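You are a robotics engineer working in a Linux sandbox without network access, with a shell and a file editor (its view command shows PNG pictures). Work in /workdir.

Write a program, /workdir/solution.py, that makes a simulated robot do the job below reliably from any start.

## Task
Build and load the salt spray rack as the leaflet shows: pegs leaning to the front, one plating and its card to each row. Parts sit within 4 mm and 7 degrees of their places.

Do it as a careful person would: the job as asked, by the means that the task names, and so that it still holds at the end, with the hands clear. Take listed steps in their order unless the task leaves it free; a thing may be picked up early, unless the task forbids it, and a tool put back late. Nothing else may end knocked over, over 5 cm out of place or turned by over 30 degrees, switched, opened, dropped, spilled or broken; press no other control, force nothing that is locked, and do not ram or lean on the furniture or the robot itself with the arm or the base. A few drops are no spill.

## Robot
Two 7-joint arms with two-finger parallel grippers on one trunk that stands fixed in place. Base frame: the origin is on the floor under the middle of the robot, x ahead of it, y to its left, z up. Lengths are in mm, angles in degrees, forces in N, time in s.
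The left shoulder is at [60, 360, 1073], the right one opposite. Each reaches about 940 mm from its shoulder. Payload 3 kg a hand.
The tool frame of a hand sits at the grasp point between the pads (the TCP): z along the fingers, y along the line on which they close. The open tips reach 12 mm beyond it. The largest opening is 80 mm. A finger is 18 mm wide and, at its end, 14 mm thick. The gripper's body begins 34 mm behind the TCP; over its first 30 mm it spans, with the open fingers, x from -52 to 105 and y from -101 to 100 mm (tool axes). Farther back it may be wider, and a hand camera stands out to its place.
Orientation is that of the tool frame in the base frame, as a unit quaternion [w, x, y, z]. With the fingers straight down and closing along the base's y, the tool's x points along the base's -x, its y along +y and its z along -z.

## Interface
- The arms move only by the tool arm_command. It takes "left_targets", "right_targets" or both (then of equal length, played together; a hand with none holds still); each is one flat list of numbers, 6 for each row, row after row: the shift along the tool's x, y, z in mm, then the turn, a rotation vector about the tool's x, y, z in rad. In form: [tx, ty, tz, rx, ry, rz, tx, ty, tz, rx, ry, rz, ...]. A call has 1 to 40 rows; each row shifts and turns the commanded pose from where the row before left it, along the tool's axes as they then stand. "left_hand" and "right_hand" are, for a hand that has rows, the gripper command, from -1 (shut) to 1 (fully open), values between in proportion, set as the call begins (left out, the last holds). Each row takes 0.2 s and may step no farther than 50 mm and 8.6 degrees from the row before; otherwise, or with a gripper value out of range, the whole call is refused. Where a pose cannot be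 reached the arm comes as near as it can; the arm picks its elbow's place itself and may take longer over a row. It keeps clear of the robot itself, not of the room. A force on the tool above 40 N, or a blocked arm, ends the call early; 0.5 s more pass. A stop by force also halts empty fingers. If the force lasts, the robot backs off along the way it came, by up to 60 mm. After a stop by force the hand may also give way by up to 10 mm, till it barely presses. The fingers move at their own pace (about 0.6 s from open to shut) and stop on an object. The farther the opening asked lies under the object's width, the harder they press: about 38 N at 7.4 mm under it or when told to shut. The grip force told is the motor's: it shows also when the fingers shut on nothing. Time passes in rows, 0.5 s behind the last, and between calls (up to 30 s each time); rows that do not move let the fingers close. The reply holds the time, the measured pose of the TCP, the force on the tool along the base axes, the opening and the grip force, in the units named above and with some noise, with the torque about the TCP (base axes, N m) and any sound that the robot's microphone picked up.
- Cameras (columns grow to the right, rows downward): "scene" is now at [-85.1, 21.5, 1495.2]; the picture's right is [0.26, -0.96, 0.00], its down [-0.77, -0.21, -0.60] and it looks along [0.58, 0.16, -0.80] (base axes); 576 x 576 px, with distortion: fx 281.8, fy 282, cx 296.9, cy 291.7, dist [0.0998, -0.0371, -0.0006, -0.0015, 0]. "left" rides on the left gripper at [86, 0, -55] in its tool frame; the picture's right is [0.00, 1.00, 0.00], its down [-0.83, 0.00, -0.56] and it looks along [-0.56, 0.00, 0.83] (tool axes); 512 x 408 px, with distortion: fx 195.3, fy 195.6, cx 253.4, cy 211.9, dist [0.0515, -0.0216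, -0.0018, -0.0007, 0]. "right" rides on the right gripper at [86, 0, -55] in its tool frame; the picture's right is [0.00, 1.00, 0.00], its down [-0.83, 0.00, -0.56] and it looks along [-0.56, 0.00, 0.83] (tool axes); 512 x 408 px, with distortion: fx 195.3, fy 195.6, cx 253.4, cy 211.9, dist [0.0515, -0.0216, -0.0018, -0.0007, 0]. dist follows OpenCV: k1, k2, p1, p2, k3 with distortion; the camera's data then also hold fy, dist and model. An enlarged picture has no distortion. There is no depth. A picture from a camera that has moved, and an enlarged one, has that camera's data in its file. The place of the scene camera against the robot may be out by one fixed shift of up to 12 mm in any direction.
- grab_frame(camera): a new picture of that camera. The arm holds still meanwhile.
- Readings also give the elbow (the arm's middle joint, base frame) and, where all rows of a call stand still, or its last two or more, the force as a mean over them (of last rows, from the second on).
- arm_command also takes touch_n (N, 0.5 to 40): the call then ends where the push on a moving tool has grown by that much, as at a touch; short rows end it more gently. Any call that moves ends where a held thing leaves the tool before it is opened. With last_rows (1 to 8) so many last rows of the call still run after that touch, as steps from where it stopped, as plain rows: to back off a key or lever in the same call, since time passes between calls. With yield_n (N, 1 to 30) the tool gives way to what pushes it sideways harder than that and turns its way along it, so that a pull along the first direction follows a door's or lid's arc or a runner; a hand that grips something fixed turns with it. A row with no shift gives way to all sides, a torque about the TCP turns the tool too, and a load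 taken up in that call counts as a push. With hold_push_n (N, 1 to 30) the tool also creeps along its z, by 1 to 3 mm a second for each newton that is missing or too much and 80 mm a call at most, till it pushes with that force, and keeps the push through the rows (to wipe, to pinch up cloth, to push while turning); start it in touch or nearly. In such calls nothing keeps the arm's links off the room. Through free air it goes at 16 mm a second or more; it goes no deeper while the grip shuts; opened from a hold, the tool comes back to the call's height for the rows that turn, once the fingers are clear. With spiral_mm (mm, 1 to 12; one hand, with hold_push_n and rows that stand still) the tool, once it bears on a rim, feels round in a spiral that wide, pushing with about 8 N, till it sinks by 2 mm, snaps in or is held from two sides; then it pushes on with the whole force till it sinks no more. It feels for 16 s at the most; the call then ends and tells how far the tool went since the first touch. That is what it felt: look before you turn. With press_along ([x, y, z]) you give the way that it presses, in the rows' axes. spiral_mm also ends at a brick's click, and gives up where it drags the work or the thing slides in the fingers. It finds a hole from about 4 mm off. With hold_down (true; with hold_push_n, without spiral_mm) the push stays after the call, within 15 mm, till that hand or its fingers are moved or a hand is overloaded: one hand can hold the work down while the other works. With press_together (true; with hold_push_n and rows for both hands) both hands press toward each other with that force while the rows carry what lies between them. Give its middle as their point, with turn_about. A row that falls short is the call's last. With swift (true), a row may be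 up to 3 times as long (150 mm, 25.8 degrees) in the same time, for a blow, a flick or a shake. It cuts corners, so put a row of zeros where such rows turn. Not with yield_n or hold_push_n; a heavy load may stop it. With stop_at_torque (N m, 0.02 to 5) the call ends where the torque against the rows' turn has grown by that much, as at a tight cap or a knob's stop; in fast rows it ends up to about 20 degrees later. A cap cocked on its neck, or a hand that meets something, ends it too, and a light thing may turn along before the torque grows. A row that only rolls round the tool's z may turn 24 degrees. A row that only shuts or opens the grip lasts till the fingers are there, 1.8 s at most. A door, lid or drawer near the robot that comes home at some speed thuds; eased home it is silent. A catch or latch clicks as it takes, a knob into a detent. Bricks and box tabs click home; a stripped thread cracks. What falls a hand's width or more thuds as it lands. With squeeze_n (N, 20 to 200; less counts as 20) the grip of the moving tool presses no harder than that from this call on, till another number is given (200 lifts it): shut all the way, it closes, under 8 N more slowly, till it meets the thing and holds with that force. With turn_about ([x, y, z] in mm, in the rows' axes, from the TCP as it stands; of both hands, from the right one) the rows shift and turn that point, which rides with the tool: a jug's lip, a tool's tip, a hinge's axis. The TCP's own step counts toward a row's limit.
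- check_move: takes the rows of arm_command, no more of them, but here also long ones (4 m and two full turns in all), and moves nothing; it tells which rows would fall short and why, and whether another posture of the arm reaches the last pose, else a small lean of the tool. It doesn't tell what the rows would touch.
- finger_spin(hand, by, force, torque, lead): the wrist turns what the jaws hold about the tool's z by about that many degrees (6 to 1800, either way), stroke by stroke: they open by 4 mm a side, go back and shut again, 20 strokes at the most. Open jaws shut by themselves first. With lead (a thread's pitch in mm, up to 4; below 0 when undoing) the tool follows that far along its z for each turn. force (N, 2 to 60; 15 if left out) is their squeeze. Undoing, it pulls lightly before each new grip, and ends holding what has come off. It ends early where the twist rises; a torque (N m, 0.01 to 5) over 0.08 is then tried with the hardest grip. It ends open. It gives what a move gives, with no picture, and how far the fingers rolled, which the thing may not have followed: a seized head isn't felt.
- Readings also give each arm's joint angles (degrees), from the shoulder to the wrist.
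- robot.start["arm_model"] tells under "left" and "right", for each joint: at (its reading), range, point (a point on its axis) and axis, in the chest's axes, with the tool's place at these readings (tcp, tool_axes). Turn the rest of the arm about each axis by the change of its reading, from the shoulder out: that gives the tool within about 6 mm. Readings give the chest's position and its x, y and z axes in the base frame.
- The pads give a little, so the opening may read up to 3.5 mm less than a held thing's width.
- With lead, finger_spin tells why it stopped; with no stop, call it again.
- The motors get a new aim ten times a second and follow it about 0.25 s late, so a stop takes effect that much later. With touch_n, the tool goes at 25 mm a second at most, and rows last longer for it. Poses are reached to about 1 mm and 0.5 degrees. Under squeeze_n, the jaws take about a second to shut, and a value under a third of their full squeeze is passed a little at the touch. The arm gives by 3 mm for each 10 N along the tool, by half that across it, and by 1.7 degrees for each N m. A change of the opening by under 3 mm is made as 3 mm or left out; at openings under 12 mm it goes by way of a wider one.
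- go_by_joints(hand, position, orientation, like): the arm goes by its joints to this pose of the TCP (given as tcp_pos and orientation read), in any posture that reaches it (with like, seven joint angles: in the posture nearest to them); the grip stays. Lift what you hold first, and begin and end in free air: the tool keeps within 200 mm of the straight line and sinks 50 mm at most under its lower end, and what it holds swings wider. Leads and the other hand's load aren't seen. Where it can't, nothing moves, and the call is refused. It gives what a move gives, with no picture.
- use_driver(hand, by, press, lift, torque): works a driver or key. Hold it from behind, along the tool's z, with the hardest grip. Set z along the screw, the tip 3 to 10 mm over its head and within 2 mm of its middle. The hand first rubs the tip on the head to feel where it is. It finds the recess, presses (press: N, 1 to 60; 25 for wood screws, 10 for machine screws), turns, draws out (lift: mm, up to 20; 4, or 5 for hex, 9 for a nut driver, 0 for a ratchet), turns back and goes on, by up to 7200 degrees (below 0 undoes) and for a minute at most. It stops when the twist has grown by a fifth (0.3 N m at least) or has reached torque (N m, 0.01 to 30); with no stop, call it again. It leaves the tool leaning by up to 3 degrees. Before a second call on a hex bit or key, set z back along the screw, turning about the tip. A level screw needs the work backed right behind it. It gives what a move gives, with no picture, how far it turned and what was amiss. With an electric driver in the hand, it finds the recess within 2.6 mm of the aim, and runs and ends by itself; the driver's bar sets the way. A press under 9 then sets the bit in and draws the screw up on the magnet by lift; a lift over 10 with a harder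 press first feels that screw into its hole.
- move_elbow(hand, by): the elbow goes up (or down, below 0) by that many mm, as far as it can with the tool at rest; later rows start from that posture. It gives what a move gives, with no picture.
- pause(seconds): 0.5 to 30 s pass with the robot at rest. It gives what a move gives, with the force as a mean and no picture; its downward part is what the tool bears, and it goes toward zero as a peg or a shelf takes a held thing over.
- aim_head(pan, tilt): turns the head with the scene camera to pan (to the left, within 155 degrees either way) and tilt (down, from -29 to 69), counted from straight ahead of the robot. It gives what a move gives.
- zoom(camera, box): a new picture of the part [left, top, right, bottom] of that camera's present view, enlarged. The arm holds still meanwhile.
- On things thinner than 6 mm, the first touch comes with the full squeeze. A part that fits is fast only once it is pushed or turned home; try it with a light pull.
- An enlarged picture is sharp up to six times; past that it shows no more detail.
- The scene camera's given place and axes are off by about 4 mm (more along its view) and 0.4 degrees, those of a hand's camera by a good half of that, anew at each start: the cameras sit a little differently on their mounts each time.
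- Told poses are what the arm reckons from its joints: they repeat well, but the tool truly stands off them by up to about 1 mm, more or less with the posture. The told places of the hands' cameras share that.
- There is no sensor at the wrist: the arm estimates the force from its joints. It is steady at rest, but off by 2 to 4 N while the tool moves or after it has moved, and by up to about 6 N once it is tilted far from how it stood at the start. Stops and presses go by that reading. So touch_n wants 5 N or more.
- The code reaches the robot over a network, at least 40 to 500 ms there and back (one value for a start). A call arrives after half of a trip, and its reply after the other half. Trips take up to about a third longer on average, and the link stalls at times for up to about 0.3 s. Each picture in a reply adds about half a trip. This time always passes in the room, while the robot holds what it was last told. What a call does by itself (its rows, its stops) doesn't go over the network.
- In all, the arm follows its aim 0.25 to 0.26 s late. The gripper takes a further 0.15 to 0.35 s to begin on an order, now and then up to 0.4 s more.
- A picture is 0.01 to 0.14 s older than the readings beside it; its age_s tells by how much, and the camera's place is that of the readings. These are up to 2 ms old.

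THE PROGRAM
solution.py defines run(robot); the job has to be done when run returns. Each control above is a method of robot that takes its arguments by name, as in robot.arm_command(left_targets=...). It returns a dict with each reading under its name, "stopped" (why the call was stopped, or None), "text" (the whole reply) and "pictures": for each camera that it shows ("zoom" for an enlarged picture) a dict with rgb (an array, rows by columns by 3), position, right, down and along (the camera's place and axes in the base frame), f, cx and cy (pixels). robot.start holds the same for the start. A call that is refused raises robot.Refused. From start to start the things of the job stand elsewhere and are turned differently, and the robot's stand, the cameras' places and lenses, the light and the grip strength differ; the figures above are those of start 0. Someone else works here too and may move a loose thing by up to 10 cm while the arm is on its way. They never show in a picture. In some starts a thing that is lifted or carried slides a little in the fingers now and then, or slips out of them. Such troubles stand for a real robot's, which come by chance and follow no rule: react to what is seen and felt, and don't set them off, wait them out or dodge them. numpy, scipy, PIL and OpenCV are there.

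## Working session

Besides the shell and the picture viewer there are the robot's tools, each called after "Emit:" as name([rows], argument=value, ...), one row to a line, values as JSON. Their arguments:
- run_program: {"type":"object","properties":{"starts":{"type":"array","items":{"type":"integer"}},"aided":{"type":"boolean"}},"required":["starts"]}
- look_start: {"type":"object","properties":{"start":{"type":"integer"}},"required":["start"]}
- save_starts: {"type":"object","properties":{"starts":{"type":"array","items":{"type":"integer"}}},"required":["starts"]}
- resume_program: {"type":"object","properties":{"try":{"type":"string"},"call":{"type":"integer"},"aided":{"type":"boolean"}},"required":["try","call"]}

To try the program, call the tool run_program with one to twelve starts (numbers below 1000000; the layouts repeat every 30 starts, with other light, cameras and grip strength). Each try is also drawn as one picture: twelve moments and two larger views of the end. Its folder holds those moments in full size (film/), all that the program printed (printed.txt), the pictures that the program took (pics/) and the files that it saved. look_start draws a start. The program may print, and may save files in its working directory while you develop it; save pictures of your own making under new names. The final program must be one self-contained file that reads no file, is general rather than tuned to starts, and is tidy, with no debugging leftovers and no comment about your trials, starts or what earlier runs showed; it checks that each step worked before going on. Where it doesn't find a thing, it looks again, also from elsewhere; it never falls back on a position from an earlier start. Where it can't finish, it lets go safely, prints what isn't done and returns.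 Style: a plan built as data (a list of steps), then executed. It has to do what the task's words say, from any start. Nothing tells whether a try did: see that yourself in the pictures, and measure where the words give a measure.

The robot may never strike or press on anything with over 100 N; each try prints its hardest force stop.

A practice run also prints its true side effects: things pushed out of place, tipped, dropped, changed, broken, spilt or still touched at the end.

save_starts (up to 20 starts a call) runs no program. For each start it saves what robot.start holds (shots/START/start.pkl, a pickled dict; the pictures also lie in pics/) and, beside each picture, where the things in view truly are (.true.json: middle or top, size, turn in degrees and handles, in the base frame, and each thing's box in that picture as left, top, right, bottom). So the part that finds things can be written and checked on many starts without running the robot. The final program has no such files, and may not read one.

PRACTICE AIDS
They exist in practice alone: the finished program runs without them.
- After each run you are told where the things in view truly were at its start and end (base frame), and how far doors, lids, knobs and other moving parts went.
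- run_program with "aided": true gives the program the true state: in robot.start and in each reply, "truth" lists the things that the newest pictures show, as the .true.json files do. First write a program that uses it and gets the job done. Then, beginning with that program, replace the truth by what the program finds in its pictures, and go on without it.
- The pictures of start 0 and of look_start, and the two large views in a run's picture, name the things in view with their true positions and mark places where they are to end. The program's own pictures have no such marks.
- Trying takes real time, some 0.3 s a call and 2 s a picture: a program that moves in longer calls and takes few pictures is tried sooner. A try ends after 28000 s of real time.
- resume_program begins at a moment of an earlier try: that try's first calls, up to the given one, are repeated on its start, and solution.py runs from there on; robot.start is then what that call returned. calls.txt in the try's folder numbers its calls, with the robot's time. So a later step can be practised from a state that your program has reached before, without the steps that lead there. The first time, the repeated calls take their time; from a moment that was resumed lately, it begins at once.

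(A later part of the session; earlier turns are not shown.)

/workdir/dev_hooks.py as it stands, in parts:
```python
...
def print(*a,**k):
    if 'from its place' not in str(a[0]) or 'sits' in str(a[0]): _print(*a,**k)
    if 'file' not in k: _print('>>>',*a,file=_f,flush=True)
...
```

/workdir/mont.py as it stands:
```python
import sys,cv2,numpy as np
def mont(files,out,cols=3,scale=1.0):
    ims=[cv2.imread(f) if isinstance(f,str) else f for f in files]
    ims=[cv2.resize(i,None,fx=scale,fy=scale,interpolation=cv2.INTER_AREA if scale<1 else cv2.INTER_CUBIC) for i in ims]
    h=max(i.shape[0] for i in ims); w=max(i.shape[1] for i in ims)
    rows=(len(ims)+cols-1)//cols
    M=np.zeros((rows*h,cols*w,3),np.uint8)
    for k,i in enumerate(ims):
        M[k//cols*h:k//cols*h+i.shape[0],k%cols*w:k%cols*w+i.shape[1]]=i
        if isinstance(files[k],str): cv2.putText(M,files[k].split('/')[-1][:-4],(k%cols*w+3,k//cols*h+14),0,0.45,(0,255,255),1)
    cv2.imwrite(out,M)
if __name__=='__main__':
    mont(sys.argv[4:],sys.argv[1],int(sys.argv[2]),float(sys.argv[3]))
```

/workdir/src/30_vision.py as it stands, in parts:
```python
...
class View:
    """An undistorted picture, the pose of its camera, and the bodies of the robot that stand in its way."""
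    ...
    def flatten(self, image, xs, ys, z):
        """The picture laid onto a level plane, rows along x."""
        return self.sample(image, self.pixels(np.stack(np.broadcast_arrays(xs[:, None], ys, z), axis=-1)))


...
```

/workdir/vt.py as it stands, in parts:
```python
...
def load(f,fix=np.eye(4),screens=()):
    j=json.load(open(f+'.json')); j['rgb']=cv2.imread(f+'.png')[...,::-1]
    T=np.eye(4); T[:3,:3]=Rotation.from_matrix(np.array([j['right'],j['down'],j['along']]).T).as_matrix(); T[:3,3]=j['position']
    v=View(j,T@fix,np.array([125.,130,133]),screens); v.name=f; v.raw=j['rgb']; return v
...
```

```bash
cd /workdir && cat src/50_bench.py src/60_job.py; cat dev_hooks.py build.sh
```

```text
# ---------------------------------------------------------------- what is where

@dataclass(eq=False)
class Part(Body):
    kind: Kind
    colour: str


def around(centre, radius):
    return tuple((c - radius, c + radius) for c in centre[:2])


def padded(bodies, margin):
    """Corners of boxes round the bodies, with a margin."""
    return np.vstack([apply(b.pose, box(*zip(b.solid.low - margin, b.solid.high + margin))) for b in bodies])


def level(move, about):
    """The part of a small move that keeps things flat on the bench, as it acts at a point."""
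    x, y, _ = apply(move, about)
    return pose(x, y, 0, heading(move)) @ pose(*-about[:2])


def flat(T):
    return pose(*T[:2, 3], BENCH, heading(T))


class Bench:
    """The things on the bench as last seen, and the moves of the arms among them."""
    SURE, LIKELY = 0.66, 0.5
    SORTS = list(dict.fromkeys((step.kind, step.colour) for step in PLAN))

    def __init__(self, robot):
        self.arms = [Arm(robot, "left"), Arm(robot, "right")]
        self.scene = Camera(robot, "scene")
        self.scene_pose = camera_pose(self.scene.data)
        self.area = ((150, 900), (-550, 850))
        self.top = Body(Solid([box((100, 1500), (-1500, 1500), (-60, 0))], step=500), pose(z=BENCH))
        self.fixtures, self.rack, self.loose = {}, {}, []

    def things(self, *but):
        return [b for b in [*self.fixtures.values(), *self.rack.values(), *self.loose] if b not in but]

    def room(self, bodies, limit):
        return min(body.clearance(thing, limit) for body in bodies for thing in [self.top, *self.things()])

    # -- moving

    def travel(self, arm, target, opening=None):
        """Takes the arm to the target by the simplest way that keeps clear of everything."""
        arm.raise_elbow()
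        start = arm.pose
        wide = max(arm.opening, opening or 0)
        wanted = min(25, *(self.room(arm.bodies(T, wide), 25) - 1 for T in (start, target)))
        top = max(start[2, 3], target[2, 3])
        routes = [[target]] + [[pose(-back, 0, top + rise - T[2, 3]) @ T for T in (start, target)] + [target]
                               for rise, back in ((0, 0), (50, 0), (20, 70), (120, 0), (80, 140), (260, 30))]

        def cost(route):
            poses = arm.through(route)
            return max(arm.strain(T) for T in poses) / 4 + 3 * max(0, wanted - min(self.room(arm.bodies(T, wide), 25) for T in poses))
        bearable = max(arm.strain(start), arm.strain(target)) / 4 + 1.5
        costs = []
        for route in routes:
            costs.append(cost(route))
            if costs[-1] <= bearable:
                break
        arm.go(routes[np.argmin(costs)], opening)

    def park(self, *arms):
        for arm in arms:
            if arm.is_wound_up:
                arm.unwind()
            if gap(arm.pose, arm.parking)[0] > 10:
                self.travel(arm, arm.parking)

    def call_on(self, arm):
        self.park(*(other for other in self.arms if other is not arm or arm.is_wound_up))

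    def overlook(self, point, radius, arms):
        """Brings a hand's camera over the point; returns that arm."""
        def cost(arm, tool, slant):
            return arm.strain(tool) + slant / 8 + gap(arm.pose, tool)[1] / 90 + gap(arm.pose, tool)[0] / 400
        distance = 150 + 1.2 * radius
        options = []
        for arm, yaw, pitch, slant in itertools.product(arms, range(-180, 180, 45), (0, 15), (15, 30, 45)):
            turned = pose(yaw=yaw) @ DOWN @ pose(pitch=pitch)
            eye = point - distance * apply(pose(yaw=yaw, pitch=-slant), (0, 0, -1))
            tool = pose(*eye - apply(turned, arm.mount[:3, 3])) @ turned
            if slant + pitch <= 45:
                options.append((cost(arm, tool, slant), arm, tool))
        for _, arm, tool in sorted(options, key=lambda o: o[0]):
            if self.room(arm.bodies(tool, Arm.OPEN), 40) >= 40:
                self.call_on(arm)
                self.travel(arm, tool, None if arm.part else Arm.OPEN)
                return arm
        raise Setback("there is no room to look from above")

    # -- looking

    def scene_view(self, area, height=80):
        return self.scene.view(self.scene_pose, box(*area, (BENCH, BENCH + height)))

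    def scene_views(self):
        """The bench in overlapping strips, with the arms out of the way."""
        self.park(*self.arms)
        depth, (right, left) = self.area
        return [self.scene_view((depth, (y, y + 560))) for y in np.linspace(right, left - 560, 4)]

    def hand_view(self, arm, spot, radius):
        view = arm.look(box(*around(spot, radius), (BENCH, BENCH + 60)))
        view.screens += arm.bodies(arm.pose)[1:]
        return view

    def find_base(self, view, area, lift=1.0):
        """The base in that area, by the best of several fits: its front face and its top can pass for each other."""
        for _, base in detect([view], BASE, "grey", [pose(z=BENCH)], area, 1, (-135, -45), lift=lift):
            guesses = [base.moved(pose(x)) for x in (0, -12, 12, -24, 24)]
            result, base = max(((settle(guess, [view], 4, 0.8, lift=lift), guess) for guess in guesses), key=lambda f: f[0].support)
            if result.support > self.LIKELY:
                return base.moved(result.move)
        raise Setback("the base is not in sight")

    def survey(self):
        """Calibrates the cameras and finds the bench, the base and what stands behind it."""
        for arm in self.arms:
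            arm.go([arm.clear_of_bench, arm.parking], PadEdges.opening)
        overview = self.scene_view(self.area, 300)
        base = self.find_base(overview, self.area, lift=6)
        close = self.scene.view(self.scene_pose, padded([base], 30))
        seen = self.find_base(close, around(base.centre, 40), lift=5)
        self.scene.white = overview.white = np.median(close.rgb[close.silhouette([seen])], axis=0)
        self.rack["base"] = base = Body(BASE, flat(seen.pose))
        self.correct_scene(base.pose @ inv(seen.pose), overview)
        for arm in self.arms[::-1]:
            calibrated = arm.calibrate()
            view = self.hand_view(self.overlook(base.centre, 150, [arm]), base.centre, 150)
            arm.camera.white = view.white = np.median(view.rgb[view.silhouette([base]) & ~view.silhouette(view.screens)], axis=0)
            if not (calibrated or arm.calibrate()):
                raise Setback(f"the {arm.side} camera does not show the fingers")
        seen = flat(self.find_base(view, around(base.centre, 130)).pose)
        if gap(base.pose, seen)[0] < 25:
            self.correct_scene(seen @ inv(base.pose), overview)
        base.pose = seen

    def correct_scene(self, move, overview):
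        """Shifts the head camera's pose, and finds the bench's edges, the wall and the leaflet with it."""
        self.scene_pose = overview.pose = move @ self.scene_pose
        overview.eye = overview.pose[:3, 3]
        xs, ys = np.arange(100, 1000, 3.0), np.arange(-600, 900, 3.0)
        green = overview.flatten(overview.likeness("bench"), xs, ys, BENCH) > 0.5
        self.area = tuple(axis[np.flatnonzero(counts > 0.2 * counts.max())[[0, -1]]] for axis, counts in ((xs, green.sum(1)), (ys, green.sum(0))))
        back = self.area[0][1]
        self.fixtures["wall"] = Body(Solid([box((5, 300), (-1500, 1500), (0, 2000))], step=500), pose(back))
        behind = ((back - 130, back), around(self.rack["base"].centre, 250)[1])
        for quality, body in detect([overview], LEAFLET, "paper", [pose(z=BENCH)], behind, 1, (-105, -75)):
            if quality > self.LIKELY:
                self.fixtures["leaflet"] = body

    def missing(self, kind, colour):
        """How many parts of that sort are neither in the rack, nor in a hand, nor seen lying about."""
        wanted = sum(step.kind is kind and step.colour == colour and step.name not in self.rack for step in PLAN)
        known = [*self.loose, *(arm.part for arm in self.arms if arm.part)]
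        return wanted - sum(part.kind is kind and part.colour == colour for part in known)

    def gather(self, views, kind, colour, area, least, rests):
        """Adds the missing parts of one sort that the views show; returns the places of doubtful ones."""
        doubtful = []
        if self.missing(kind, colour) > 0:
            for quality, body in detect(views, kind.solid, colour, rests, area, self.missing(kind, colour),
                                        known=self.things(), yaws=kind.yaws if len(rests) == 1 else (-180, 180)):
                if quality > least:
                    self.loose.append(Part(body.solid, body.pose, kind, colour))
                else:
                    doubtful.append(body.centre)
        return doubtful

    def take_stock(self, radius=220):
        """Finds all parts that are not yet in the rack: with the head camera, then with the hands' cameras."""
        views = self.scene_views()
        self.loose = []
        self.fixtures.pop("stand", None)
        for quality, body in detect(views, STAND, "wood", [pose(z=BENCH)], self.area, 1, (-180, 0)):
            if quality > self.LIKELY:
                self.fixtures["stand"] = body
        spots = [spot for kind, colour in self.SORTS
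                 for spot in self.gather(views, kind, colour, self.area, self.SURE if kind in (ENDS, BARS) else self.LIKELY, kind.rests[:1])]
        depth, (right, left) = self.area
        sweep = [np.array([np.mean(depth), y, BENCH]) for y in np.linspace(left - 200, right + 200, 4)]
        while (spots or sweep) and any(self.missing(*sort) > 0 for sort in self.SORTS):
            fellows = [part.centre for part in self.loose if any(part.kind is kind and self.missing(kind, colour) > 0 for kind, colour in self.SORTS)]
            sweep.sort(key=lambda spot: sum(np.linalg.norm(spot - centre) for centre in fellows))
            self.review((sweep if fellows and len(sweep) == 4 else spots or sweep).pop(0), radius)

    def confirm(self, part, view, shift, least):
        """Corrects a loose part's pose by a view; tells whether it is there."""
        others = self.things(part)
        result = settle(part, [view], shift, 100 * shift / part.solid.size, others, lift=min(1.5, shift / 2))
        seen = part.moved(result.move)
        if result.support < least or view.colour_share(seen, part.colour, others) < 0.3:
            return False
        part.pose = seen.pose
        return True

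    def shift_rack(self, move):
        for body in self.rack.values():
            body.pose = move @ body.pose

    def review(self, spot, radius=150):
        """Looks round a spot from above, forgets the parts that are gone and finds the missing ones."""
        spot = np.r_[spot[:2], BENCH]
        arm = self.overlook(spot, radius, [arm for arm in self.arms if arm.part] or self.arms)
        view = self.hand_view(arm, spot, radius)
        for part in [part for part in self.loose if np.linalg.norm(part.centre - spot) < 0.8 * radius]:
            if view.shows(part.corners).mean() > 0.9 and not self.confirm(part, view, 2.5, 0.55):
                self.loose.remove(part)
        for kind, colour in self.SORTS:
            self.gather([view], kind, colour, around(spot, radius), self.SURE, kind.rests)

    def find_rack(self):
        """Looks at the base from above and takes the rack to be where it now stands."""
        base = self.rack["base"]
        arm = self.overlook(base.centre, 200, [arm for arm in self.arms if arm.part] or self.arms)
        view = self.hand_view(arm, base.centre, 220)
        self.shift_rack(flat(self.find_base(view, around(base.centre, 130)).pose) @ inv(base.pose))
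        rack = list(self.rack.values())
        self.shift_rack(level(fit(rack, [view], base.pose, (3, 3, 1, 0.2, 0.2, 1), self.things(*rack)).move, base.centre))


# ---------------------------------------------------------------- the job

class Job:
    APPROACH, HOVER = 65.0, 8.0
    ATTEMPTS, ROUNDS = 6, 3
    OFF, TURNED = 3.2, 5.5

    def __init__(self, robot):
        self.bench = Bench(robot)
        self.setbacks = Setback, robot.Refused
        self.arm, self.symmetry = self.bench.arms[0], pose()
        self.least = 0.7

    def goal(self, step):
        return self.bench.rack[step.guides[0]].pose @ step.seat

    # -- choosing

    def cramp(self, tool, width, part=None):
        """A cost for how little room the open hand has at that pose, where it is to grip that part."""
        hand = Body(hand_solid(round(width + 7)), tool)
        room = min(4 * self.bench.top.clearance(hand, 3) + 4, *(hand.clearance(thing, 12) for thing in self.bench.things(part)))
        if part:
            room = min(room, 4 * part.clearance(hand, 3))
        return ((12 - room) / 4) ** 2 + 10 * max(0, 1 - room)

    def choose(self, step):
        """The part, arm, grasp and turn at the seat that leave the most room and reach."""
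        bench, goal = self.bench, self.goal(step)
        options = []
        for part in [p for p in bench.loose if p.kind is step.kind and p.colour == step.colour]:
            for arm, grasp, symmetry in itertools.product(bench.arms, step.kind.grasps, step.kind.symmetries):
                take, put = part.pose @ grasp.pose, goal @ symmetry @ grasp.pose
                cost = grasp.cost + arm.strain(take) + arm.strain(put) + gap(take, put)[0] / 150 + gap(arm.pose, take)[0] / 300 \
                    + abs(arm.spin_and_tilt(take)[0] - arm.spin_and_tilt(put)[0]) / 90 + abs(arm.spin_and_tilt(arm.pose)[0] - arm.spin_and_tilt(take)[0]) / 180
                options.append((cost, part, arm, grasp, symmetry, take, put))
        if not options:
            raise Setback("no such part is in sight")
        known = {}

        def cramp(tool, width, part=None):
            key = tool.round(2).tobytes()
            if key not in known:
                known[key] = self.cramp(tool, width, part)
            return known[key]
        ranked = []
        for cost, part, arm, grasp, symmetry, take, put in sorted(options, key=lambda o: o[0]):
            if len(ranked) >= 8 and cost > ranked[7][0]:
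                break
            ranked.append((cost + cramp(take, grasp.width, part) + cramp(put, grasp.width), part, arm, grasp, symmetry, take, put))
            ranked.sort(key=lambda o: o[0])
        for cost, part, arm, grasp, symmetry, take, put in ranked[:8]:
            if cost < 80:
                bench.call_on(arm)
                above, staged = pose(z=self.APPROACH) @ take, pose(z=self.APPROACH) @ put
                if arm.can_reach([above, take, above, staged, put]):
                    return part, arm, grasp, symmetry
        raise Setback("no grasp has room and reach")

    # -- taking

    def sight(self, arm, part, shift):
        if not self.bench.confirm(part, arm.look(padded([part], 2 * shift + 4)), shift, self.least):
            self.bench.loose.remove(part)
            raise Setback("the part is not where it was seen")

    def take(self, arm, part, grasp):
        bench = self.bench
        bench.travel(arm, pose(z=self.APPROACH) @ part.pose @ grasp.pose, grasp.width + 7)
        self.sight(arm, part, 3.0)
        tool = part.pose @ grasp.pose
        if arm.feel([pose(z=self.APPROACH - 15) @ tool, tool]):
            raise Setback("the hand touched something on its way down")
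        self.sight(arm, part, 1.0)
        offset = untwist(inv(part.pose @ grasp.pose) @ arm.pose)
        if np.abs(offset[:3]).max() > 1.5:
            arm.feel([part.pose @ grasp.pose])
            offset = untwist(inv(part.pose @ grasp.pose) @ arm.pose)
        arm.grip(grasp.width - grasp.pinch)
        bench.loose.remove(part)
        if not -2.5 < arm.opening - grasp.width < 1.2:
            arm.grip(grasp.width + 7)
            raise Setback("the fingers did not close on the part")
        arm.part, arm.grasp, arm.hold = part, grasp, inv(grasp.pose @ twist(offset * [1, 0, 1, 0, 1, 0]))
        arm.go([pose(z=self.APPROACH) @ arm.pose])

    def check_hold(self, arm):
        """Looks whether the part has slid in the fingers, and takes the simplest slide that explains the picture."""
        view = arm.look(padded([arm.held], 8))
        slides = (0.15, 0.15, 0.15, 0.2, 0.2, 0.2), (0.2, 0.15, 5.0, 0.2, 1.0, 0.2), (4.0, 0.15, 5.0, 0.2, 6.0, 0.2)
        fits = [fit([arm.held], [view], arm.pose, spread) for spread in slides]
        best = int(np.argmax([f.support - 0.1 * n for n, f in enumerate(fits)]))
        if fits[best].support < self.least - 0.2:
            raise Setback("the part does not lie in the fingers as it did")
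        if best > 0:
            arm.hold = inv(arm.pose) @ fits[best].move @ arm.held.pose

    # -- putting in

    def aim(self, arm, step, shift):
        """The seat as the hand's camera shows it."""
        bench = self.bench
        self.check_hold(arm)
        guides = [bench.rack[name] for name in step.guides]
        goal = self.goal(step) @ self.symmetry
        view = arm.look(padded([Body(step.kind.solid, goal)], 45))
        result = fit(guides, [view], pose(*goal[:3, 3]), (shift, shift, 1.0, 0.2, 0.2, shift / 3), [*bench.things(*guides), arm.held])
        if result.support < self.least - 0.1:
            raise Setback("the rack is not where it was seen")
        bench.shift_rack(level(result.move, goal[:3, 3]))
        return result.move @ goal

    def insert(self, arm, step):
        bench, hover = self.bench, step.kind.depth + self.HOVER

        def over(seat, height):
            return seat @ pose(z=height) @ inv(arm.hold)
        bench.travel(arm, over(self.goal(step) @ self.symmetry, hover + 45))
        seat = self.aim(arm, step, 2.0)
        if arm.feel([over(seat, hover + 30), over(seat, hover)]):
            raise Setback("the part touched something over its seat")
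        for _ in range(3):
            seat = self.aim(arm, step, 0.8)
            arm.feel([over(seat, hover - 4), over(seat, -1.0)], step=2.5, force=12)
            if (inv(seat) @ arm.held.pose)[2, 3] < 2.0:
                break
            arm.feel([over(seat, hover)], force=25)
        else:
            raise Setback("the part does not go home")
        bench.rack[step.name] = part = arm.part
        part.pose, arm.part = seat, None
        arm.grip(arm.grasp.width + 6)
        arm.go([pose(*seat[:3, 2] * 50) @ arm.pose])

    def inspect(self, arm, step):
        """Measures, by a fresh look, how far the part of that step is from its place; one that is too far counts as loose again."""
        bench, part = self.bench, self.bench.rack[step.name]
        guides = [bench.rack[name] for name in step.guides]
        view = arm.look(padded([part], 40))
        rack = fit(guides, [view], pose(*part.centre), (1, 1, 1, 0.2, 0.2, 0.3), bench.things(*guides))
        seen = part.moved(rack.move)
        own = fit([seen], [view], pose(*seen.centre), (1.2, 1.2, 1.2, *[80 / part.solid.size] * 3), bench.things(part))
        seen = seen.moved(own.move)
        if own.support < 0.45 or view.colour_share(seen, part.colour, bench.things(part)) < 0.2:
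            del bench.rack[step.name]
            raise Setback("the part is not at its place")
        part.pose = inv(rack.move) @ seen.pose
        places = [Body(part.solid, self.goal(step) @ symmetry) for symmetry in step.kind.symmetries]
        off, turned = np.linalg.norm(places[0].centre - part.centre), min(gap(place.pose, part.pose)[1] for place in places)
        if off > self.OFF or turned > self.TURNED:
            bench.loose.append(bench.rack.pop(step.name))
            raise Setback(f"the part sits {off:.1f} mm and {turned:.1f} degrees from its place")
        print(f"{step.name}: {off:.1f} mm and {turned:.1f} degrees from its place")

    # -- the steps

    def carry_out(self, step):
        if not self.arm.part:
            part, self.arm, grasp, self.symmetry = self.choose(step)
            self.take(self.arm, part, grasp)
        self.insert(self.arm, step)
        self.inspect(self.arm, step)

    def recover(self, step):
        """Draws the hand out of whatever went wrong and looks at what has changed there."""
        arm, bench = self.arm, self.bench
        spot = arm.pose[:3, 3]
        if bench.room(arm.bodies(arm.pose), 20) < 20:
            arm.feel([pose(z=45) @ arm.pose], step=15, force=25)
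        if arm.part:
            bench.find_rack()
            return
        bench.review(spot)
        if bench.missing(step.kind, step.colour) > 0:
            bench.take_stock()

    def see_through(self, step):
        for attempt in range(self.ATTEMPTS):
            self.least = 0.7 - 0.04 * attempt
            try:
                if attempt:
                    self.recover(step)
                self.carry_out(step)
                return
            except self.setbacks as setback:
                print(f"{step.name}: {setback}")

    def run(self):
        self.bench.survey()
        self.bench.take_stock()
        for step in PLAN:
            if all(name in self.bench.rack for name in step.guides):
                self.see_through(step)
            if self.arm.part:
                return
        self.bench.park(*self.bench.arms)
        print("not done:", [step.name for step in PLAN if step.name not in self.bench.rack])


def run(robot):
    Job(robot).run()


# ======== dev hooks
import time as _t, inspect as _i, json as _j, traceback as _tb
np.set_printoptions(precision=1, suppress=True, linewidth=200)
_T0=_t.time(); _N=[0]; _LOG=[]
def _e(T): return np.r_[T[:3,3],Rotation.from_matrix(T[:3,:3]).as_euler('ZYX',degrees=True)]
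def _u(T): v=untwist(T); return np.r_[v[:3],np.degrees(v[3:])]
_NAMES={id(BASE):'base',id(END):'end',id(BAR):'bar',id(NUT):'nut',id(CARD):'card',id(STAND):'stand',id(LEAFLET):'leaflet'}
_f=open('log.txt','w')
def _p(*a): print(*a,file=_f,flush=True)
_print=print
def print(*a,**k):
    if 'from its place' not in str(a[0]) or 'sits' in str(a[0]): _print(*a,**k)
    if 'file' not in k: _print('>>>',*a,file=_f,flush=True)
_fit=fit
def fit(bodies,views,frame,spread,screens=()):
    r=_fit(bodies,views,frame,spread,screens)
    st=[s.function for s in _i.stack(0)[1:4]]
    if 'detect' in st or 'find_base' in st: return r
    _N[0]+=1; v=views[-1]
    _p(f'  fit#{_N[0]}',st[2] if st[0]=='settle' else st[1] if st[0][0]=='<' else st[0],_NAMES.get(id(bodies[0].solid),'pads'),_u(inv(frame)@r.move@frame),f'sup {r.support:.2f} f {v.focal:.0f}')
    im=np.ascontiguousarray(np.clip(v.rgb[...,::-1]*1.2,0,255).astype(np.uint8))
    try:
        for q in v.pixels(Edges(v,[b.moved(r.move) for b in bodies],screens).points): cv2.circle(im,tuple(np.round(q*16).astype(int)),12,(0,0,255),-1,cv2.LINE_AA,4)
    except Exception: pass
    cv2.imwrite(f'f{_N[0]:03d}.jpg',im,[cv2.IMWRITE_JPEG_QUALITY,80])
    return r
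_detect=detect
def detect(views,solid,colour,*a,**k):
    t=_t.time(); r=_detect(views,solid,colour,*a,**k)
    _p('  detect',_NAMES.get(id(solid)),colour,len(views),[f'{q:.2f}{_e(b.pose)}' for q,b in r],f'{_t.time()-t:.1f}s'); return r
_follow=Arm.follow
def follow(self,poses,opening=None,**o):
    try: return _follow(self,poses,opening,**o)
    finally:
        r=self.reading; s=self.side; st=[x.function for x in _i.stack(0)[1:4]]
        _p(f"{r['time']:.0f}s",s[0],'/'.join(st[::-1]),len(poses),self.pose[:3,3],'err',_u(inv(poses[-1])@self.pose),'w',r[s+'_width'],r[s+'_gripper_force'],'F',r[s+'_contact_force'],'q',np.round(r[s+'_joint angles']).astype(int).tolist(),(r['stopped'] or '')[:110],*[f'{k}={r[k]}' for k in r if 'sound' in k or 'hear' in k])
Arm.follow=follow
_cs=View.colour_share
def cs(self,body,colour,screens=()):
    r=_cs(self,body,colour,screens); _p('  colour',colour,f'{r:.2f}'); return r
View.colour_share=cs
def _wrap(name):
    old=getattr(Arm,name)
    def new(self,*a):
        r0=self.reading; old(self,*a); r=self.reading; s=self.side
        if r is not r0: _p(f"{r['time']:.0f}s",s[0],name,self.pose[:3,3],'elbow',r0[s+'_elbow'],r[s+'_elbow'],'q',np.round(r[s+'_joint angles']).astype(int).tolist(),(r['stopped'] or '')[:110])
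    setattr(Arm,name,new)
_wrap('raise_elbow'); _wrap('unwind')
_can=Arm.can_reach
def can(self,stations):
    reply=self.robot.check_move(**self.rows(self.pose,self.through(stations,step=300,turn=45)))
    ok=not any("would fall short" in key for key in reply)
    if not ok: _p('  check_move',self.side,reply['text'][:300].replace('\n',' '))
    return ok
Arm.can_reach=can
_run=run
def run(robot):
    try: _run(robot)
    except Exception: _p(_tb.format_exc()); _print(_tb.format_exc()[-300:])
    _print('real %.0f s'%(_t.time()-_T0))
#!/bin/bash
cd /workdir
if [ "$1" = final ]; then cat src/*.py > solution.py; else cat src/*.py dev_hooks.py > solution.py; fi
python3 -m py_compile solution.py && wc -l solution.py
```

View /workdir/start0/pics/000_scene.png

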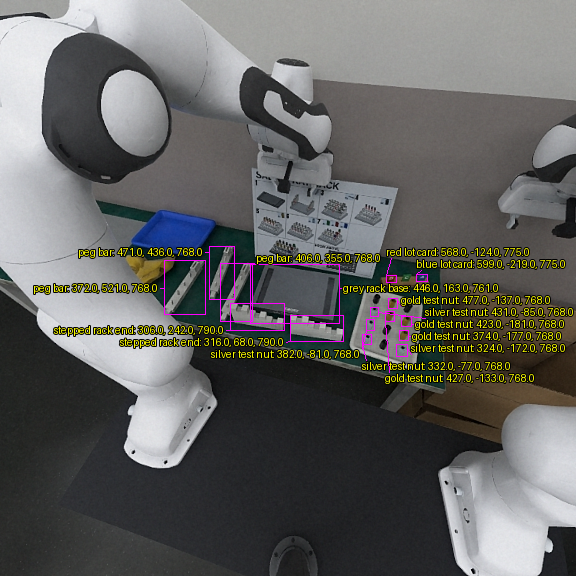

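```bash
cd /workdir && cat vt.py; ls shots/1 shots/1/pics runs runs/013_start1 | head -80; cat exp1.py
```

```text
import glob,json,time,pickle,sys
exec(''.join(open(f).read() for f in sorted(glob.glob('src/[123]*.py'))))
from mont import mont
np.set_printoptions(precision=2,suppress=True,linewidth=170)
def load(f,fix=np.eye(4),screens=()):
    j=json.load(open(f+'.json')); j['rgb']=cv2.imread(f+'.png')[...,::-1]
    T=np.eye(4); T[:3,:3]=Rotation.from_matrix(np.array([j['right'],j['down'],j['along']]).T).as_matrix(); T[:3,3]=j['position']
    v=View(j,T@fix,np.array([125.,130,133]),screens); v.name=f; v.raw=j['rgb']; return v
def zooms(run): return [f[:-4] for f in sorted(glob.glob(f'runs/{run}/pics/*zoom.png'))]
def draw(v,bodies,screens=(),k=1.2,gain=1.0):
    im=cv2.resize(np.clip(v.raw[...,::-1]*gain,0,255).astype(np.uint8),None,fx=k,fy=k,interpolation=cv2.INTER_CUBIC)
    if bodies:
        e=Edges(v,bodies,screens)
        for p in v.pixels(e.points): cv2.circle(im,tuple(np.round(((p+.5)*k-.5)*16).astype(int)),14,(0,0,255),-1,cv2.LINE_AA,4)
    return im
def truth(s): return json.load(open(glob.glob(f'shots/{s%30}/pics/*scene*.true.json')[0]))['things']
def eul(T): return np.r_[T[:3,3],Rotation.from_matrix(T[:3,:3]).as_euler('ZYX',degrees=True)]
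def QP(p,q):
    T=np.eye(4); T[:3,:3]=Rotation.from_quat([*q[1:],q[0]]).as_matrix(); T[:3,3]=p; return T
runs:
002_start1
004_start0
005_start0
006_start0
007_start0
007_start1
007_start2
007_start3
007_start4
007_start5
007_start6
007_start7
007_start8
007_start9
008_start0
009_start0
010_start0
011_start0
012_start0
012_start1
012_start2
012_start3
013_start1
013_start3
013_start4
013_start5
013_start6
013_start7
013_start8
013_start9
014_start1

runs/013_start1:
calls.txt
f001.jpg
f002.jpg
f003.jpg
f004.jpg
f005.jpg
f006.jpg
f007.jpg
f008.jpg
f009.jpg
f010.jpg
f011.jpg
f012.jpg
f013.jpg
f014.jpg
f015.jpg
f016.jpg
f017.jpg
f018.jpg
f019.jpg
f020.jpg
f021.jpg
f022.jpg
f023.jpg
f024.jpg
f025.jpg
f026.jpg
f027.jpg
f028.jpg
f029.jpg
f030.jpg
f031.jpg
f032.jpg
f033.jpg
f034.jpg
f035.jpg
f036.jpg
f037.jpg
f038.jpg
f039.jpg
f040.jpg
f041.jpg
f042.jpg
f043.jpg
f044.jpg
f045.jpg

def run(robot):
    job=Job(robot); b=job.bench
    try:
        b.survey()
        L,R=b.arms
        leaf=b.fixtures['leaflet']
        b.park(L)
        # touch the leaflet's face gently with shut fingers
        tgt=leaf.pose@pose(150,40,140)
        n=leaf.pose[:3,1]
        tool=pose(*tgt[:3,3])@pose(yaw=180)@DOWN@pose(pitch=-60)
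        if tool[0,2]<0: tool=pose(*tgt[:3,3])@pose(yaw=180)@DOWN@pose(pitch=60)
        tool=pose(*tgt[:3,3])@pose(pitch=-60)@DOWN
        _p('tool z',tool[:3,2])
        b.travel(R,pose(-60)@tool,0)
        R.follow(R.through([pose(25)@tool],step=4),touch_n=6)
        robot.zoom(camera='scene',box=[200,150,420,370])
        R.go([pose(-80)@tool])
        # the back of the cards
        tool=pose(735,-110,880,yaw=180)@DOWN
        b.travel(R,tool,80)
        R.look(box((740,800),(-130,0),(750,800)))
        # hand-over postures
        b.park(R)
        P=pose(450,0,1000)
        for name,A,B in (('V',P@pose(roll=-45)@pose(yaw=90)@DOWN,P@pose(roll=45)@pose(yaw=-90)@DOWN),):
            _p(A[:3,:3],B[:3,:3])
            b.travel(L,A@pose(z=-8),20)
            b.travel(R,B@pose(z=-120),24)
            for d in (80,60,40,30,22):
                _p(d,Body(hand_solid(20),L.pose).clearance(Body(hand_solid(24),B@pose(z=-d)),99),R.can_reach([B@pose(z=-d)]))
                R.feel([B@pose(z=-d)],force=8)
            robot.zoom(camera='scene',box=[200,150,460,410])
            R.look(apply(P,box((-40,40),(-40,40),(-40,40))))
            R.go([B@pose(z=-120)])
    except Exception: _p(_tb.format_exc())
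```

```bash
cd /workdir && ls runs/013_start1 | grep -v '^f[0-9]'; ls runs/013_start1/film; grep -n "detect" runs/013_start1/log.txt | head -20; tail -5 runs/013_start1/log.txt; python3 - <<'E'
import json,glob
for s in range(30):
    t=json.load(open(glob.glob(f'shots/{s}/pics/*scene*.true.json')[0]))['things']
    if s==0: print(t[0]); 
    d={}
    for x in t:
        d.setdefault(x['name'],[]).append(x)
    def g(n): 
        return [( [round(v) for v in (x.get('middle') or x.get('top'))[:2]], x.get('turn')) for x in d.get(n,[])]
    print(s,'base',g('grey rack base'),'red',g('red lot card'),'blue',g('blue lot card'),'green',g('green lot card'))
E
```

```text
calls.txt
film
film.png
log.txt
pics
printed.txt
solution.py
00_0s.png
01_26s.png
02_74s.png
03_97s.png
04_116s.png
05_140s.png
06_168s.png
07_201s.png
08_237s.png
09_297s.png
10_351s.png
11_398s.png
3:  detect base grey 1 ['0.78[623.9 290.2 753.  -85.5   0.1  -0. ]'] 1.2s
4:  detect base grey 1 ['0.75[602.5 285.6 756.1 -85.5   0.3   0.1]'] 0.7s
5:  detect leaflet paper 1 ['0.92[731.  242.2 750.7 -87.4   0.3  -0.1]'] 1.4s
16:  detect base grey 1 ['0.88[598.8 283.5 750.3 -85.4   0.    0. ]'] 1.2s
17:  detect leaflet paper 1 ['0.92[727.5 240.4 750.7 -87.4   0.3  -0.1]'] 2.2s
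19:  detect stand wood 4 ['0.84[ 773.5  -68.1  750.3 -105.4    0.1    0.1]'] 2.4s
20:  detect end white 4 ['0.91[463.6 165.7 749.7  -3.9  -0.2   0.1]', '0.90[465.1 340.5 749.8   4.8  -0.2   0.1]'] 91.0s
21:  detect bar white 4 ['0.85[553.5 612.4 750.1  -3.5  -0.    0.1]', '0.82[612.9 521.1 749.8   4.2  -0.1   0.1]', '0.80[559.  470.6 750.   -0.7   0.    0.1]'] 9.7s
22:  detect nut black 4 ['0.78[533.9 -65.6 752.8  31.5  -0.   -0. ]', '0.77[484.3 -63.2 752.7  31.   -0.1  -0. ]', '0.76[ 631.4 -118.4  752.9   38.6   -0.    -0. ]', '0.74[636.2 -22.4 752.9  36.9  -0.   -0. ]'] 2.2s
23:  detect nut gold 4 ['0.75[ 532.2 -113.5  752.9   35.7   -0.     0. ]', '0.68[ 582.6 -116.   752.8   39.4   -0.     0. ]', '0.67[634.2 -70.9 753.1  19.4  -0.   -0. ]', '0.67[584.7 -68.2 753.   37.4  -0.    0. ]'] 1.4s
24:  detect nut silver 4 ['0.79[ 481.7 -111.1  752.9   28.     0.     0. ]', '0.78[486.9 -15.2 752.9  28.7  -0.   -0. ]', '0.73[587.3 -20.3 753.1  28.4  -0.    0. ]', '0.73[537.8 -17.9 753.   30.4  -0.    0. ]'] 1.8s
25:  detect card green 4 ['0.72[ 776.6  -68.6  755.1 -103.5    0.    -0. ]'] 0.6s
26:  detect card red 4 ['0.76[ 789.6  -20.3  755.  -111.     0.    -0. ]'] 0.5s
27:  detect card blue 4 ['0.76[ 760.  -116.3  754.9 -104.8    0.     0. ]'] 0.9s
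302:  detect nut silver 1 ['0.84[ 610.6  -38.5  752.8 -152.3   -0.     0. ]'] 0.8s
  fit#167 inspect card [-0.  -0.5 -0.3 -0.2 -0.2 -0.1] sup 0.87 f 376
  colour blue 0.94
>>> blue card: 0.6 mm and 0.3 degrees from its place
398s r park/travel/go 25 [ 333.3 -701.4 1128.5] err [-3.4  1.   1.5 -0.   0.  -0.3] w 30.6 0.0 F [0.4, 0.2, 1.7] q [-4, -29, -40, 132, -19, 72, 5] 
>>> not done: ['back bar', 'black nut 1', 'black nut 2', 'black nut 3', 'black nut 4', 'green card', 'red card']
{'name': 'grey rack base', 'centre': [446.0, 163.0, 761.0], 'size': [260.0, 180.0, 22.0], 'yaw': -86.0, 'tilt': 0, 'foot_top_z': [750.0, 772.0], 'box': [250, 264, 339, 323]}Traceback (most recent call last):
  File "<stdin>", line 10, in <module>
  File "<stdin>", line 9, in g
TypeError: 'NoneType' object is not subscriptable
```

```bash
cd /workdir && python3 - <<'E'
import json,glob
for s in range(30):
    t=json.load(open(glob.glob(f'shots/{s}/pics/*scene*.true.json')[0]))['things']
    d={}
    for x in t:
        d.setdefault(x['name'],[]).append(x)
    def g(n): 
        return [( [round(v) for v in x['centre'][:2]], round(x.get('yaw'))) for x in d.get(n,[])]
    print(s,'base',g('grey rack base'),'red',g('red lot card'),'blue',g('blue lot card'),'green',g('green lot card'), [k for k in d if k not in('grey rack base','red lot card','blue lot card','peg bar','gold test nut','silver test nut','stepped rack end')])
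E
ls runs/013_start1/pics | head -20
```

```text
0 base [([446, 163], -86)] red [([568, -124], -72)] blue [([599, -219], -72)] green [] []
1 base [([599, 284], -85)] red [([786, -20], -106)] blue [([759, -116], -106)] green [] []
2 base [([500, 180], -89)] red [([652, -70], -71)] blue [([685, -165], -71)] green [] []
3 base [([548, 104], -92)] red [([751, -189], -94)] blue [([744, -289], -94)] green [] []
4 base [([539, 204], -85)] red [([743, -61], -112)] blue [([706, -154], -112)] green [] []
5 base [([443, 208], -86)] red [([642, -67], -103)] blue [([620, -164], -103)] green [] []
6 base [([484, 116], -93)] red [([621, -131], -88)] blue [([624, -231], -88)] green [] []
7 base [([457, 260], -91)] red [([581, 14], -70)] blue [([614, -80], -70)] green [] []
8 base [([442, 232], -86)] red [([623, -94], -81)] blue [([639, -192], -81)] green [] []
9 base [([443, 269], -90)] red [([598, -39], -98)] blue [([583, -138], -98)] green [] []
10 base [([589, 134], -88)] red [([737, -148], -90)] blue [([737, -248], -90)] green [] []
11 base [([600, 169], -86)] red [([744, -92], -59)] blue [([794, -178], -59)] green [] []
12 base [([497, 272], -95)] red [([634, 6], -91)] blue [([633, -94], -91)] green [] []
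13 base [([539, 262], -96)] red [([676, -25], -91)] blue [([674, -125], -91)] green [] []
14 base [([603, 212], -94)] red [([717, -76], -66)] blue [([757, -168], -66)] green [] []
15 base [([490, 280], -92)] red [([617, 13], -78)] blue [([638, -84], -78)] green [] []
16 base [([587, 191], -86)] red [([755, -67], -93)] blue [([750, -166], -93)] green [] []
17 base [([447, 68], -91)] red [([564, -192], -80)] blue [([580, -290], -80)] green [] []
18 base [([551, 182], -85)] red [([664, -116], -88)] blue [([668, -216], -88)] green [] []
19 base [([559, 199], -90)] red [([661, -43], -80)] blue [([678, -142], -80)] green [] []
20 base [([537, 131], -96)] red [([679, -191], -96)] blue [([669, -291], -96)] green [] []
21 base [([541, 255], -85)] red [([725, -39], -111)] blue [([690, -133], -111)] green [] []
22 base [([446, 137], -94)] red [([605, -137], -69)] blue [([640, -230], -69)] green [] []
23 base [([458, 82], -88)] red [([622, -188], -102)] blue [([602, -286], -102)] green [] []
24 base [([530, 157], -89)] red [([695, -134], -68)] blue [([732, -227], -68)] green [] []
25 base [([443, 131], -83)] red [([628, -114], -122)] blue [([575, -199], -122)] green [] []
26 base [([556, 158], -92)] red [([742, -124], -88)] blue [([746, -224], -88)] green [] []
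27 base [([594, 248], -82)] red [([768, -48], -91)] blue [([766, -148], -91)] green [] []
28 base [([437, 145], -93)] red [([636, -140], -81)] blue [([652, -238], -81)] green [] []
29 base [([533, 202], -88)] red [([667, -96], -81)] blue [([682, -195], -81)] green [] []
000_left.json
000_left.png
000_right.json
000_right.png
000_scene.json
000_scene.png
004_zoom.json
004_zoom.png
005_zoom.json
005_zoom.png
007_zoom.json
007_zoom.png
011_zoom.json
011_zoom.png
013_zoom.json
013_zoom.png
019_zoom.json
019_zoom.png
022_zoom.json
022_zoom.png
```

View /workdir/runs/013_start1/film/11_398s.png

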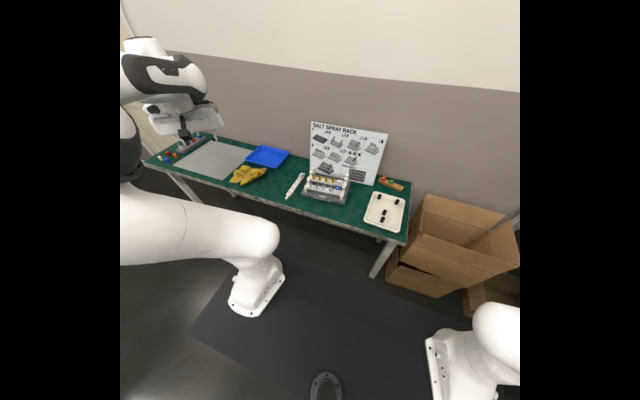

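```bash
cd /workdir && cat wall.py | head -40; cat t5.py | head -50; cat shots/1/pics/*scene.json; ls shots/1/pics
```

```text
exec(open('fitgeo.py').read())
from mont import mont
import io,contextlib
G.update(sx=105,sw=18.8,sl=150.8,sd=12,sc=1.5)
ims=[]
for s in range(10):
    F=sorted(glob.glob(f'runs/007_start{s}/pics/*zoom.json')); Vs=[V(f[:-5]) for f in F]
    tr=json.load(open(f'shots/{s}/pics/000_scene.true.json'))['things']; b=[t for t in tr if 'base' in t['name']][0]
    v=Vs[0]
    # rectify to table plane around the true base position
    X,Y=np.meshgrid(np.arange(350,-250,-1.5),np.arange(600,-500,-1.5),indexing='ij')
    P=np.c_[X.ravel()+b['centre'][0],Y.ravel()+b['centre'][1],np.full(X.size,750)]
    u=v.proj(apply(inv(v.T),P)).reshape(*X.shape,2).astype(np.float32)
    im=cv2.remap(v.im,u[...,0],u[...,1],cv2.INTER_LINEAR)
    for x in (100,150,200,250,300): cv2.line(im,(0,int((350-x)/1.5)),(733,int((350-x)/1.5)),(0,255,255),1); cv2.putText(im,str(x),(0,int((350-x)/1.5)),0,.4,(0,0,255))
    ims.append(im)
mont(ims,'pics/m.png',2)
mont([sorted(glob.glob(f'runs/007_start{s}/pics/*zoom.png'))[4] for s in range(1,10)],'pics/m2.png',3)
exec(open('vt.py').read())
AREA=((200,900),(-450,800)); ims=[]
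for s in range(10):
    t=truth(s); F=zooms(f'007_start{s}'); t0=time.time()
    P=lambda x: pose(*x['centre'][:2],x['foot_top_z'][0],x['yaw'])
    v0=load(F[0]); d=detect([v0],BASE,'grey',[pose(z=BENCH)],AREA,1,(-130,-50),lift=6); q,b=d[0]
    tb=Body(BASE,P([x for x in t if 'base' in x['name']][0])); print(s,'base',round(q,2),eul(inv(tb.pose)@b.pose)[:4],round(time.time()-t0,1))
    v=load(F[1]); r=fit([tb],[v],tb.pose,(8,8,8,.3,.3,.5)); fix=inv(v.pose)@inv(r.move)@v.pose
    V=[load(f,fix) for f in F]; white=np.median(V[1].rgb[V[1].silhouette([tb])],0)
    for v in V: v.white=white
    x,y=tb.pose[:2,3]; known=[]
    for n,sol,col,z,cnt,yaws,area,vs in(('leaflet',LEAFLET,'paper',0,1,(-105,-75),((x+130,x+300),(y-200,y+200)),V[:1]),('stand',STAND,'wood',0,1,(-150,-30),AREA,V[3:4]),('end',END,'white',0,2,(-180,180),AREA,V[1:2]),('bar',BAR,'white',0,3,(-180,180),AREA,V[2:3]),
        *[(c+' test',NUT,c,3,4,(0,60),AREA,V[3:4]) for c in('black','gold','silver')],*[(c+' lot',CARD,c,5,1,(-180,0),AREA,V[3:4]) for c in('red','green','blue')]):
        t0=time.time(); d=detect(vs,sol,col,[pose(z=BENCH+z)],area,cnt+1,yaws,[k for k in known if k.solid in(LEAFLET,) or (k.solid is STAND and sol is CARD)]); o=[]
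        for q,b in d:
            tt=[P(x) for x in t if n in x['name']]
            e=min([eul(inv(T)@b.pose)[[0,1,3]] for T in tt],key=lambda e:np.hypot(*e[:2])) if tt else None
            o.append(f'{q:.2f}'+('' if e is None else '(%.0f,%.0f)'%(np.hypot(*e[:2]),e[2] if sol is not NUT else (e[2]+30)%60-30)))
        print('  ',n,*o,'t%.1f'%(time.time()-t0),end=';'); known+=[b for q,b in d[:cnt]]
    print()
{"position": [-83.7, 30.1, 1500.4], "right": [0.3517, -0.9361, 0.0], "down": [-0.7144, -0.2684, -0.6462], "along": [0.6049, 0.2273, -0.7632], "f": 246.5, "cx": 296.9, "cy": 291.7, "fy": 246.7, "dist": [0.0998, -0.0371, -0.0006, -0.0015, 0], "model": "radial", "age_s": 0.041}000_left.json
000_left.png
000_left.true.json
000_right.json
000_right.png
000_right.true.json
000_scene.json
000_scene.png
000_scene.true.json
```

```bash
cd /workdir && ls runs/014_start1/pics | grep png; python3 mont.py pics/m.png 3 0.9 $(ls runs/014_start1/pics/*zoom.png | tail -4) runs/014_start1/pics/000_right.png runs/014_start1/pics/000_left.png
```

```text
000_left.png
000_right.png
000_scene.png
004_zoom.png
005_zoom.png
007_zoom.png
011_zoom.png
013_zoom.png
019_zoom.png
026_zoom.png
032_zoom.png
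050_zoom.png
051_zoom.png
```

View /workdir/pics/m.png

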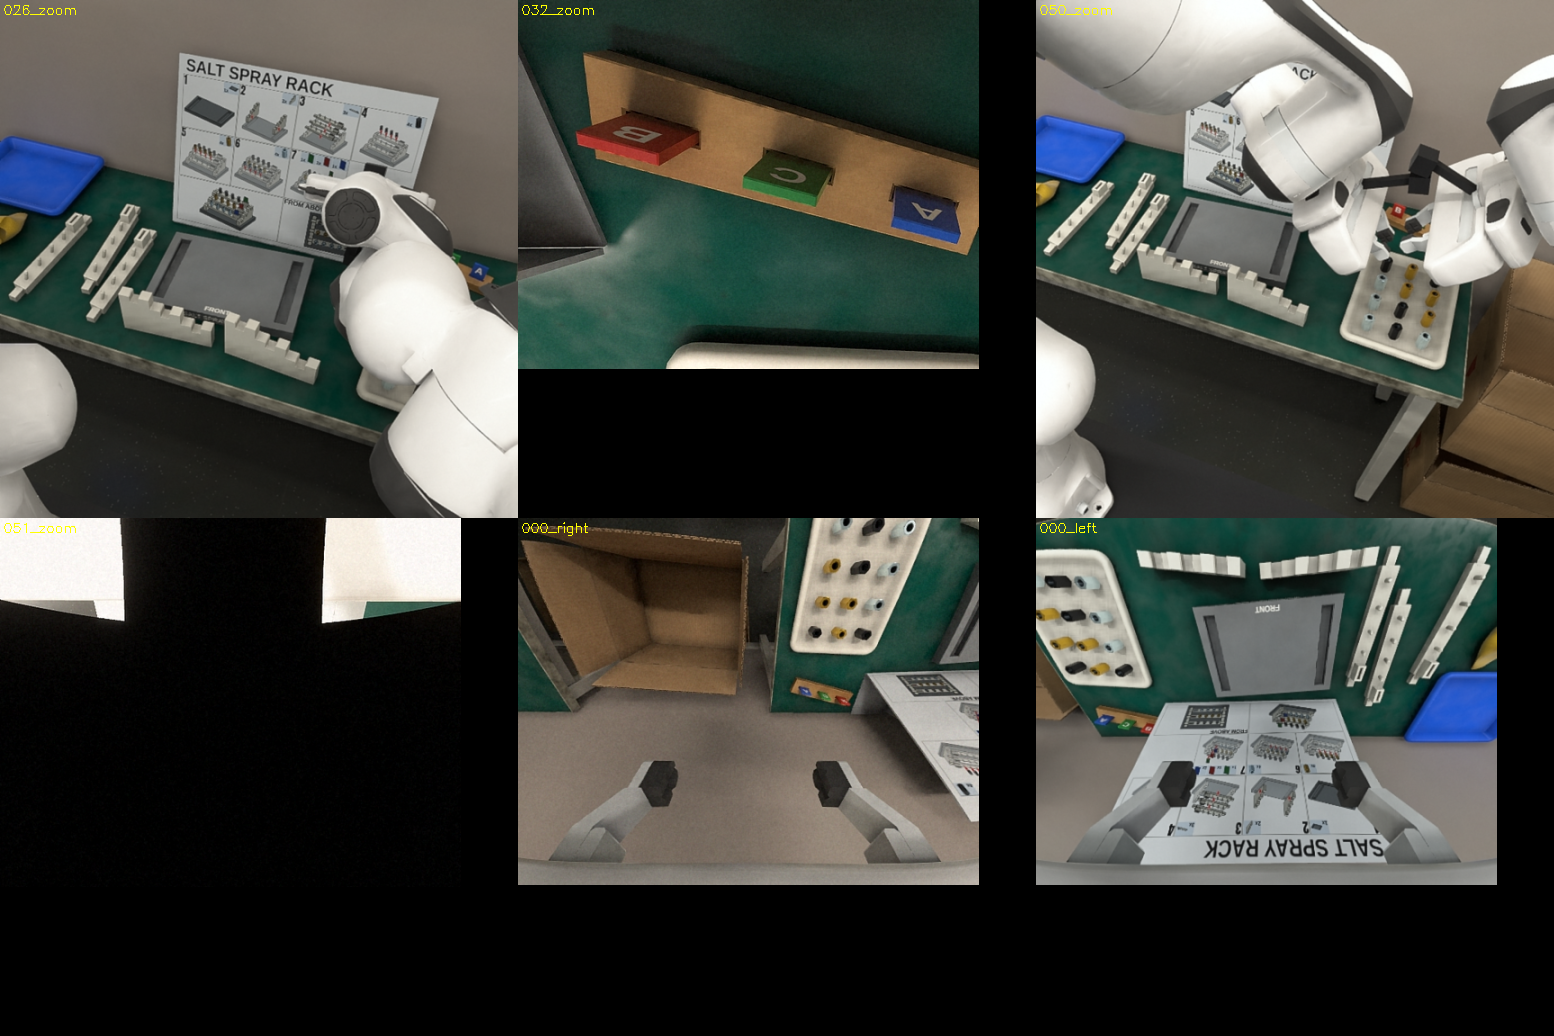

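```bash
cd /workdir && cat > w2.py <<'E'
exec(open('vt.py').read())
def loadraw(f):
    j=json.load(open(f+'.json')); im=cv2.imread(f+'.png')
    K=np.array([[j['f'],0,j['cx']],[0,j['fy'],j['cy']],[0,0,1]]); k=2
    K2=np.array([[j['f']*k,0,j['cx']*k],[0,j['f']*k,j['cy']*k],[0,0,1]])
    m=cv2.initUndistortRectifyMap(K,np.array(j['dist'],float),None,K2,(im.shape[1]*k,im.shape[0]*k),cv2.CV_32FC1)
    im=cv2.remap(im,*m,cv2.INTER_CUBIC)
    T=np.eye(4); T[:3,:3]=Rotation.from_matrix(np.array([j['right'],j['down'],j['along']]).T).as_matrix(); T[:3,3]=j['position']
    v=View(dict(rgb=im[...,::-1],f=j['f']*k,cx=j['cx']*k,cy=j['cy']*k),T,np.array([125.,130,133])); v.raw=im[...,::-1]; return v
if __name__=='__main__':
    ims=[]
    for s in (1,3,4,8):
        v=loadraw(f'shots/{s}/pics/000_right')
        for z,xs in ((0,np.arange(1200,400,-2.)),(750,np.arange(1000,600,-1.))):
            ys=np.linspace(0,-900,400) if z==0 else np.linspace(100,-400,400)
            im=np.ascontiguousarray(np.clip(v.flatten(v.rgb,xs,ys,z)[...,::-1]*1.5,0,255).astype(np.uint8))
            for x in range(600,1100,50):
                i=int(np.argmin(abs(xs-x))); cv2.line(im,(0,i),(30,i),(0,255,255),1); cv2.putText(im,str(x),(30,i),0,.4,(0,0,255))
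            ims.append(im)
    mont(ims,'pics/m.png',4)
E
python3 w2.py
```

```text
(no output)
```

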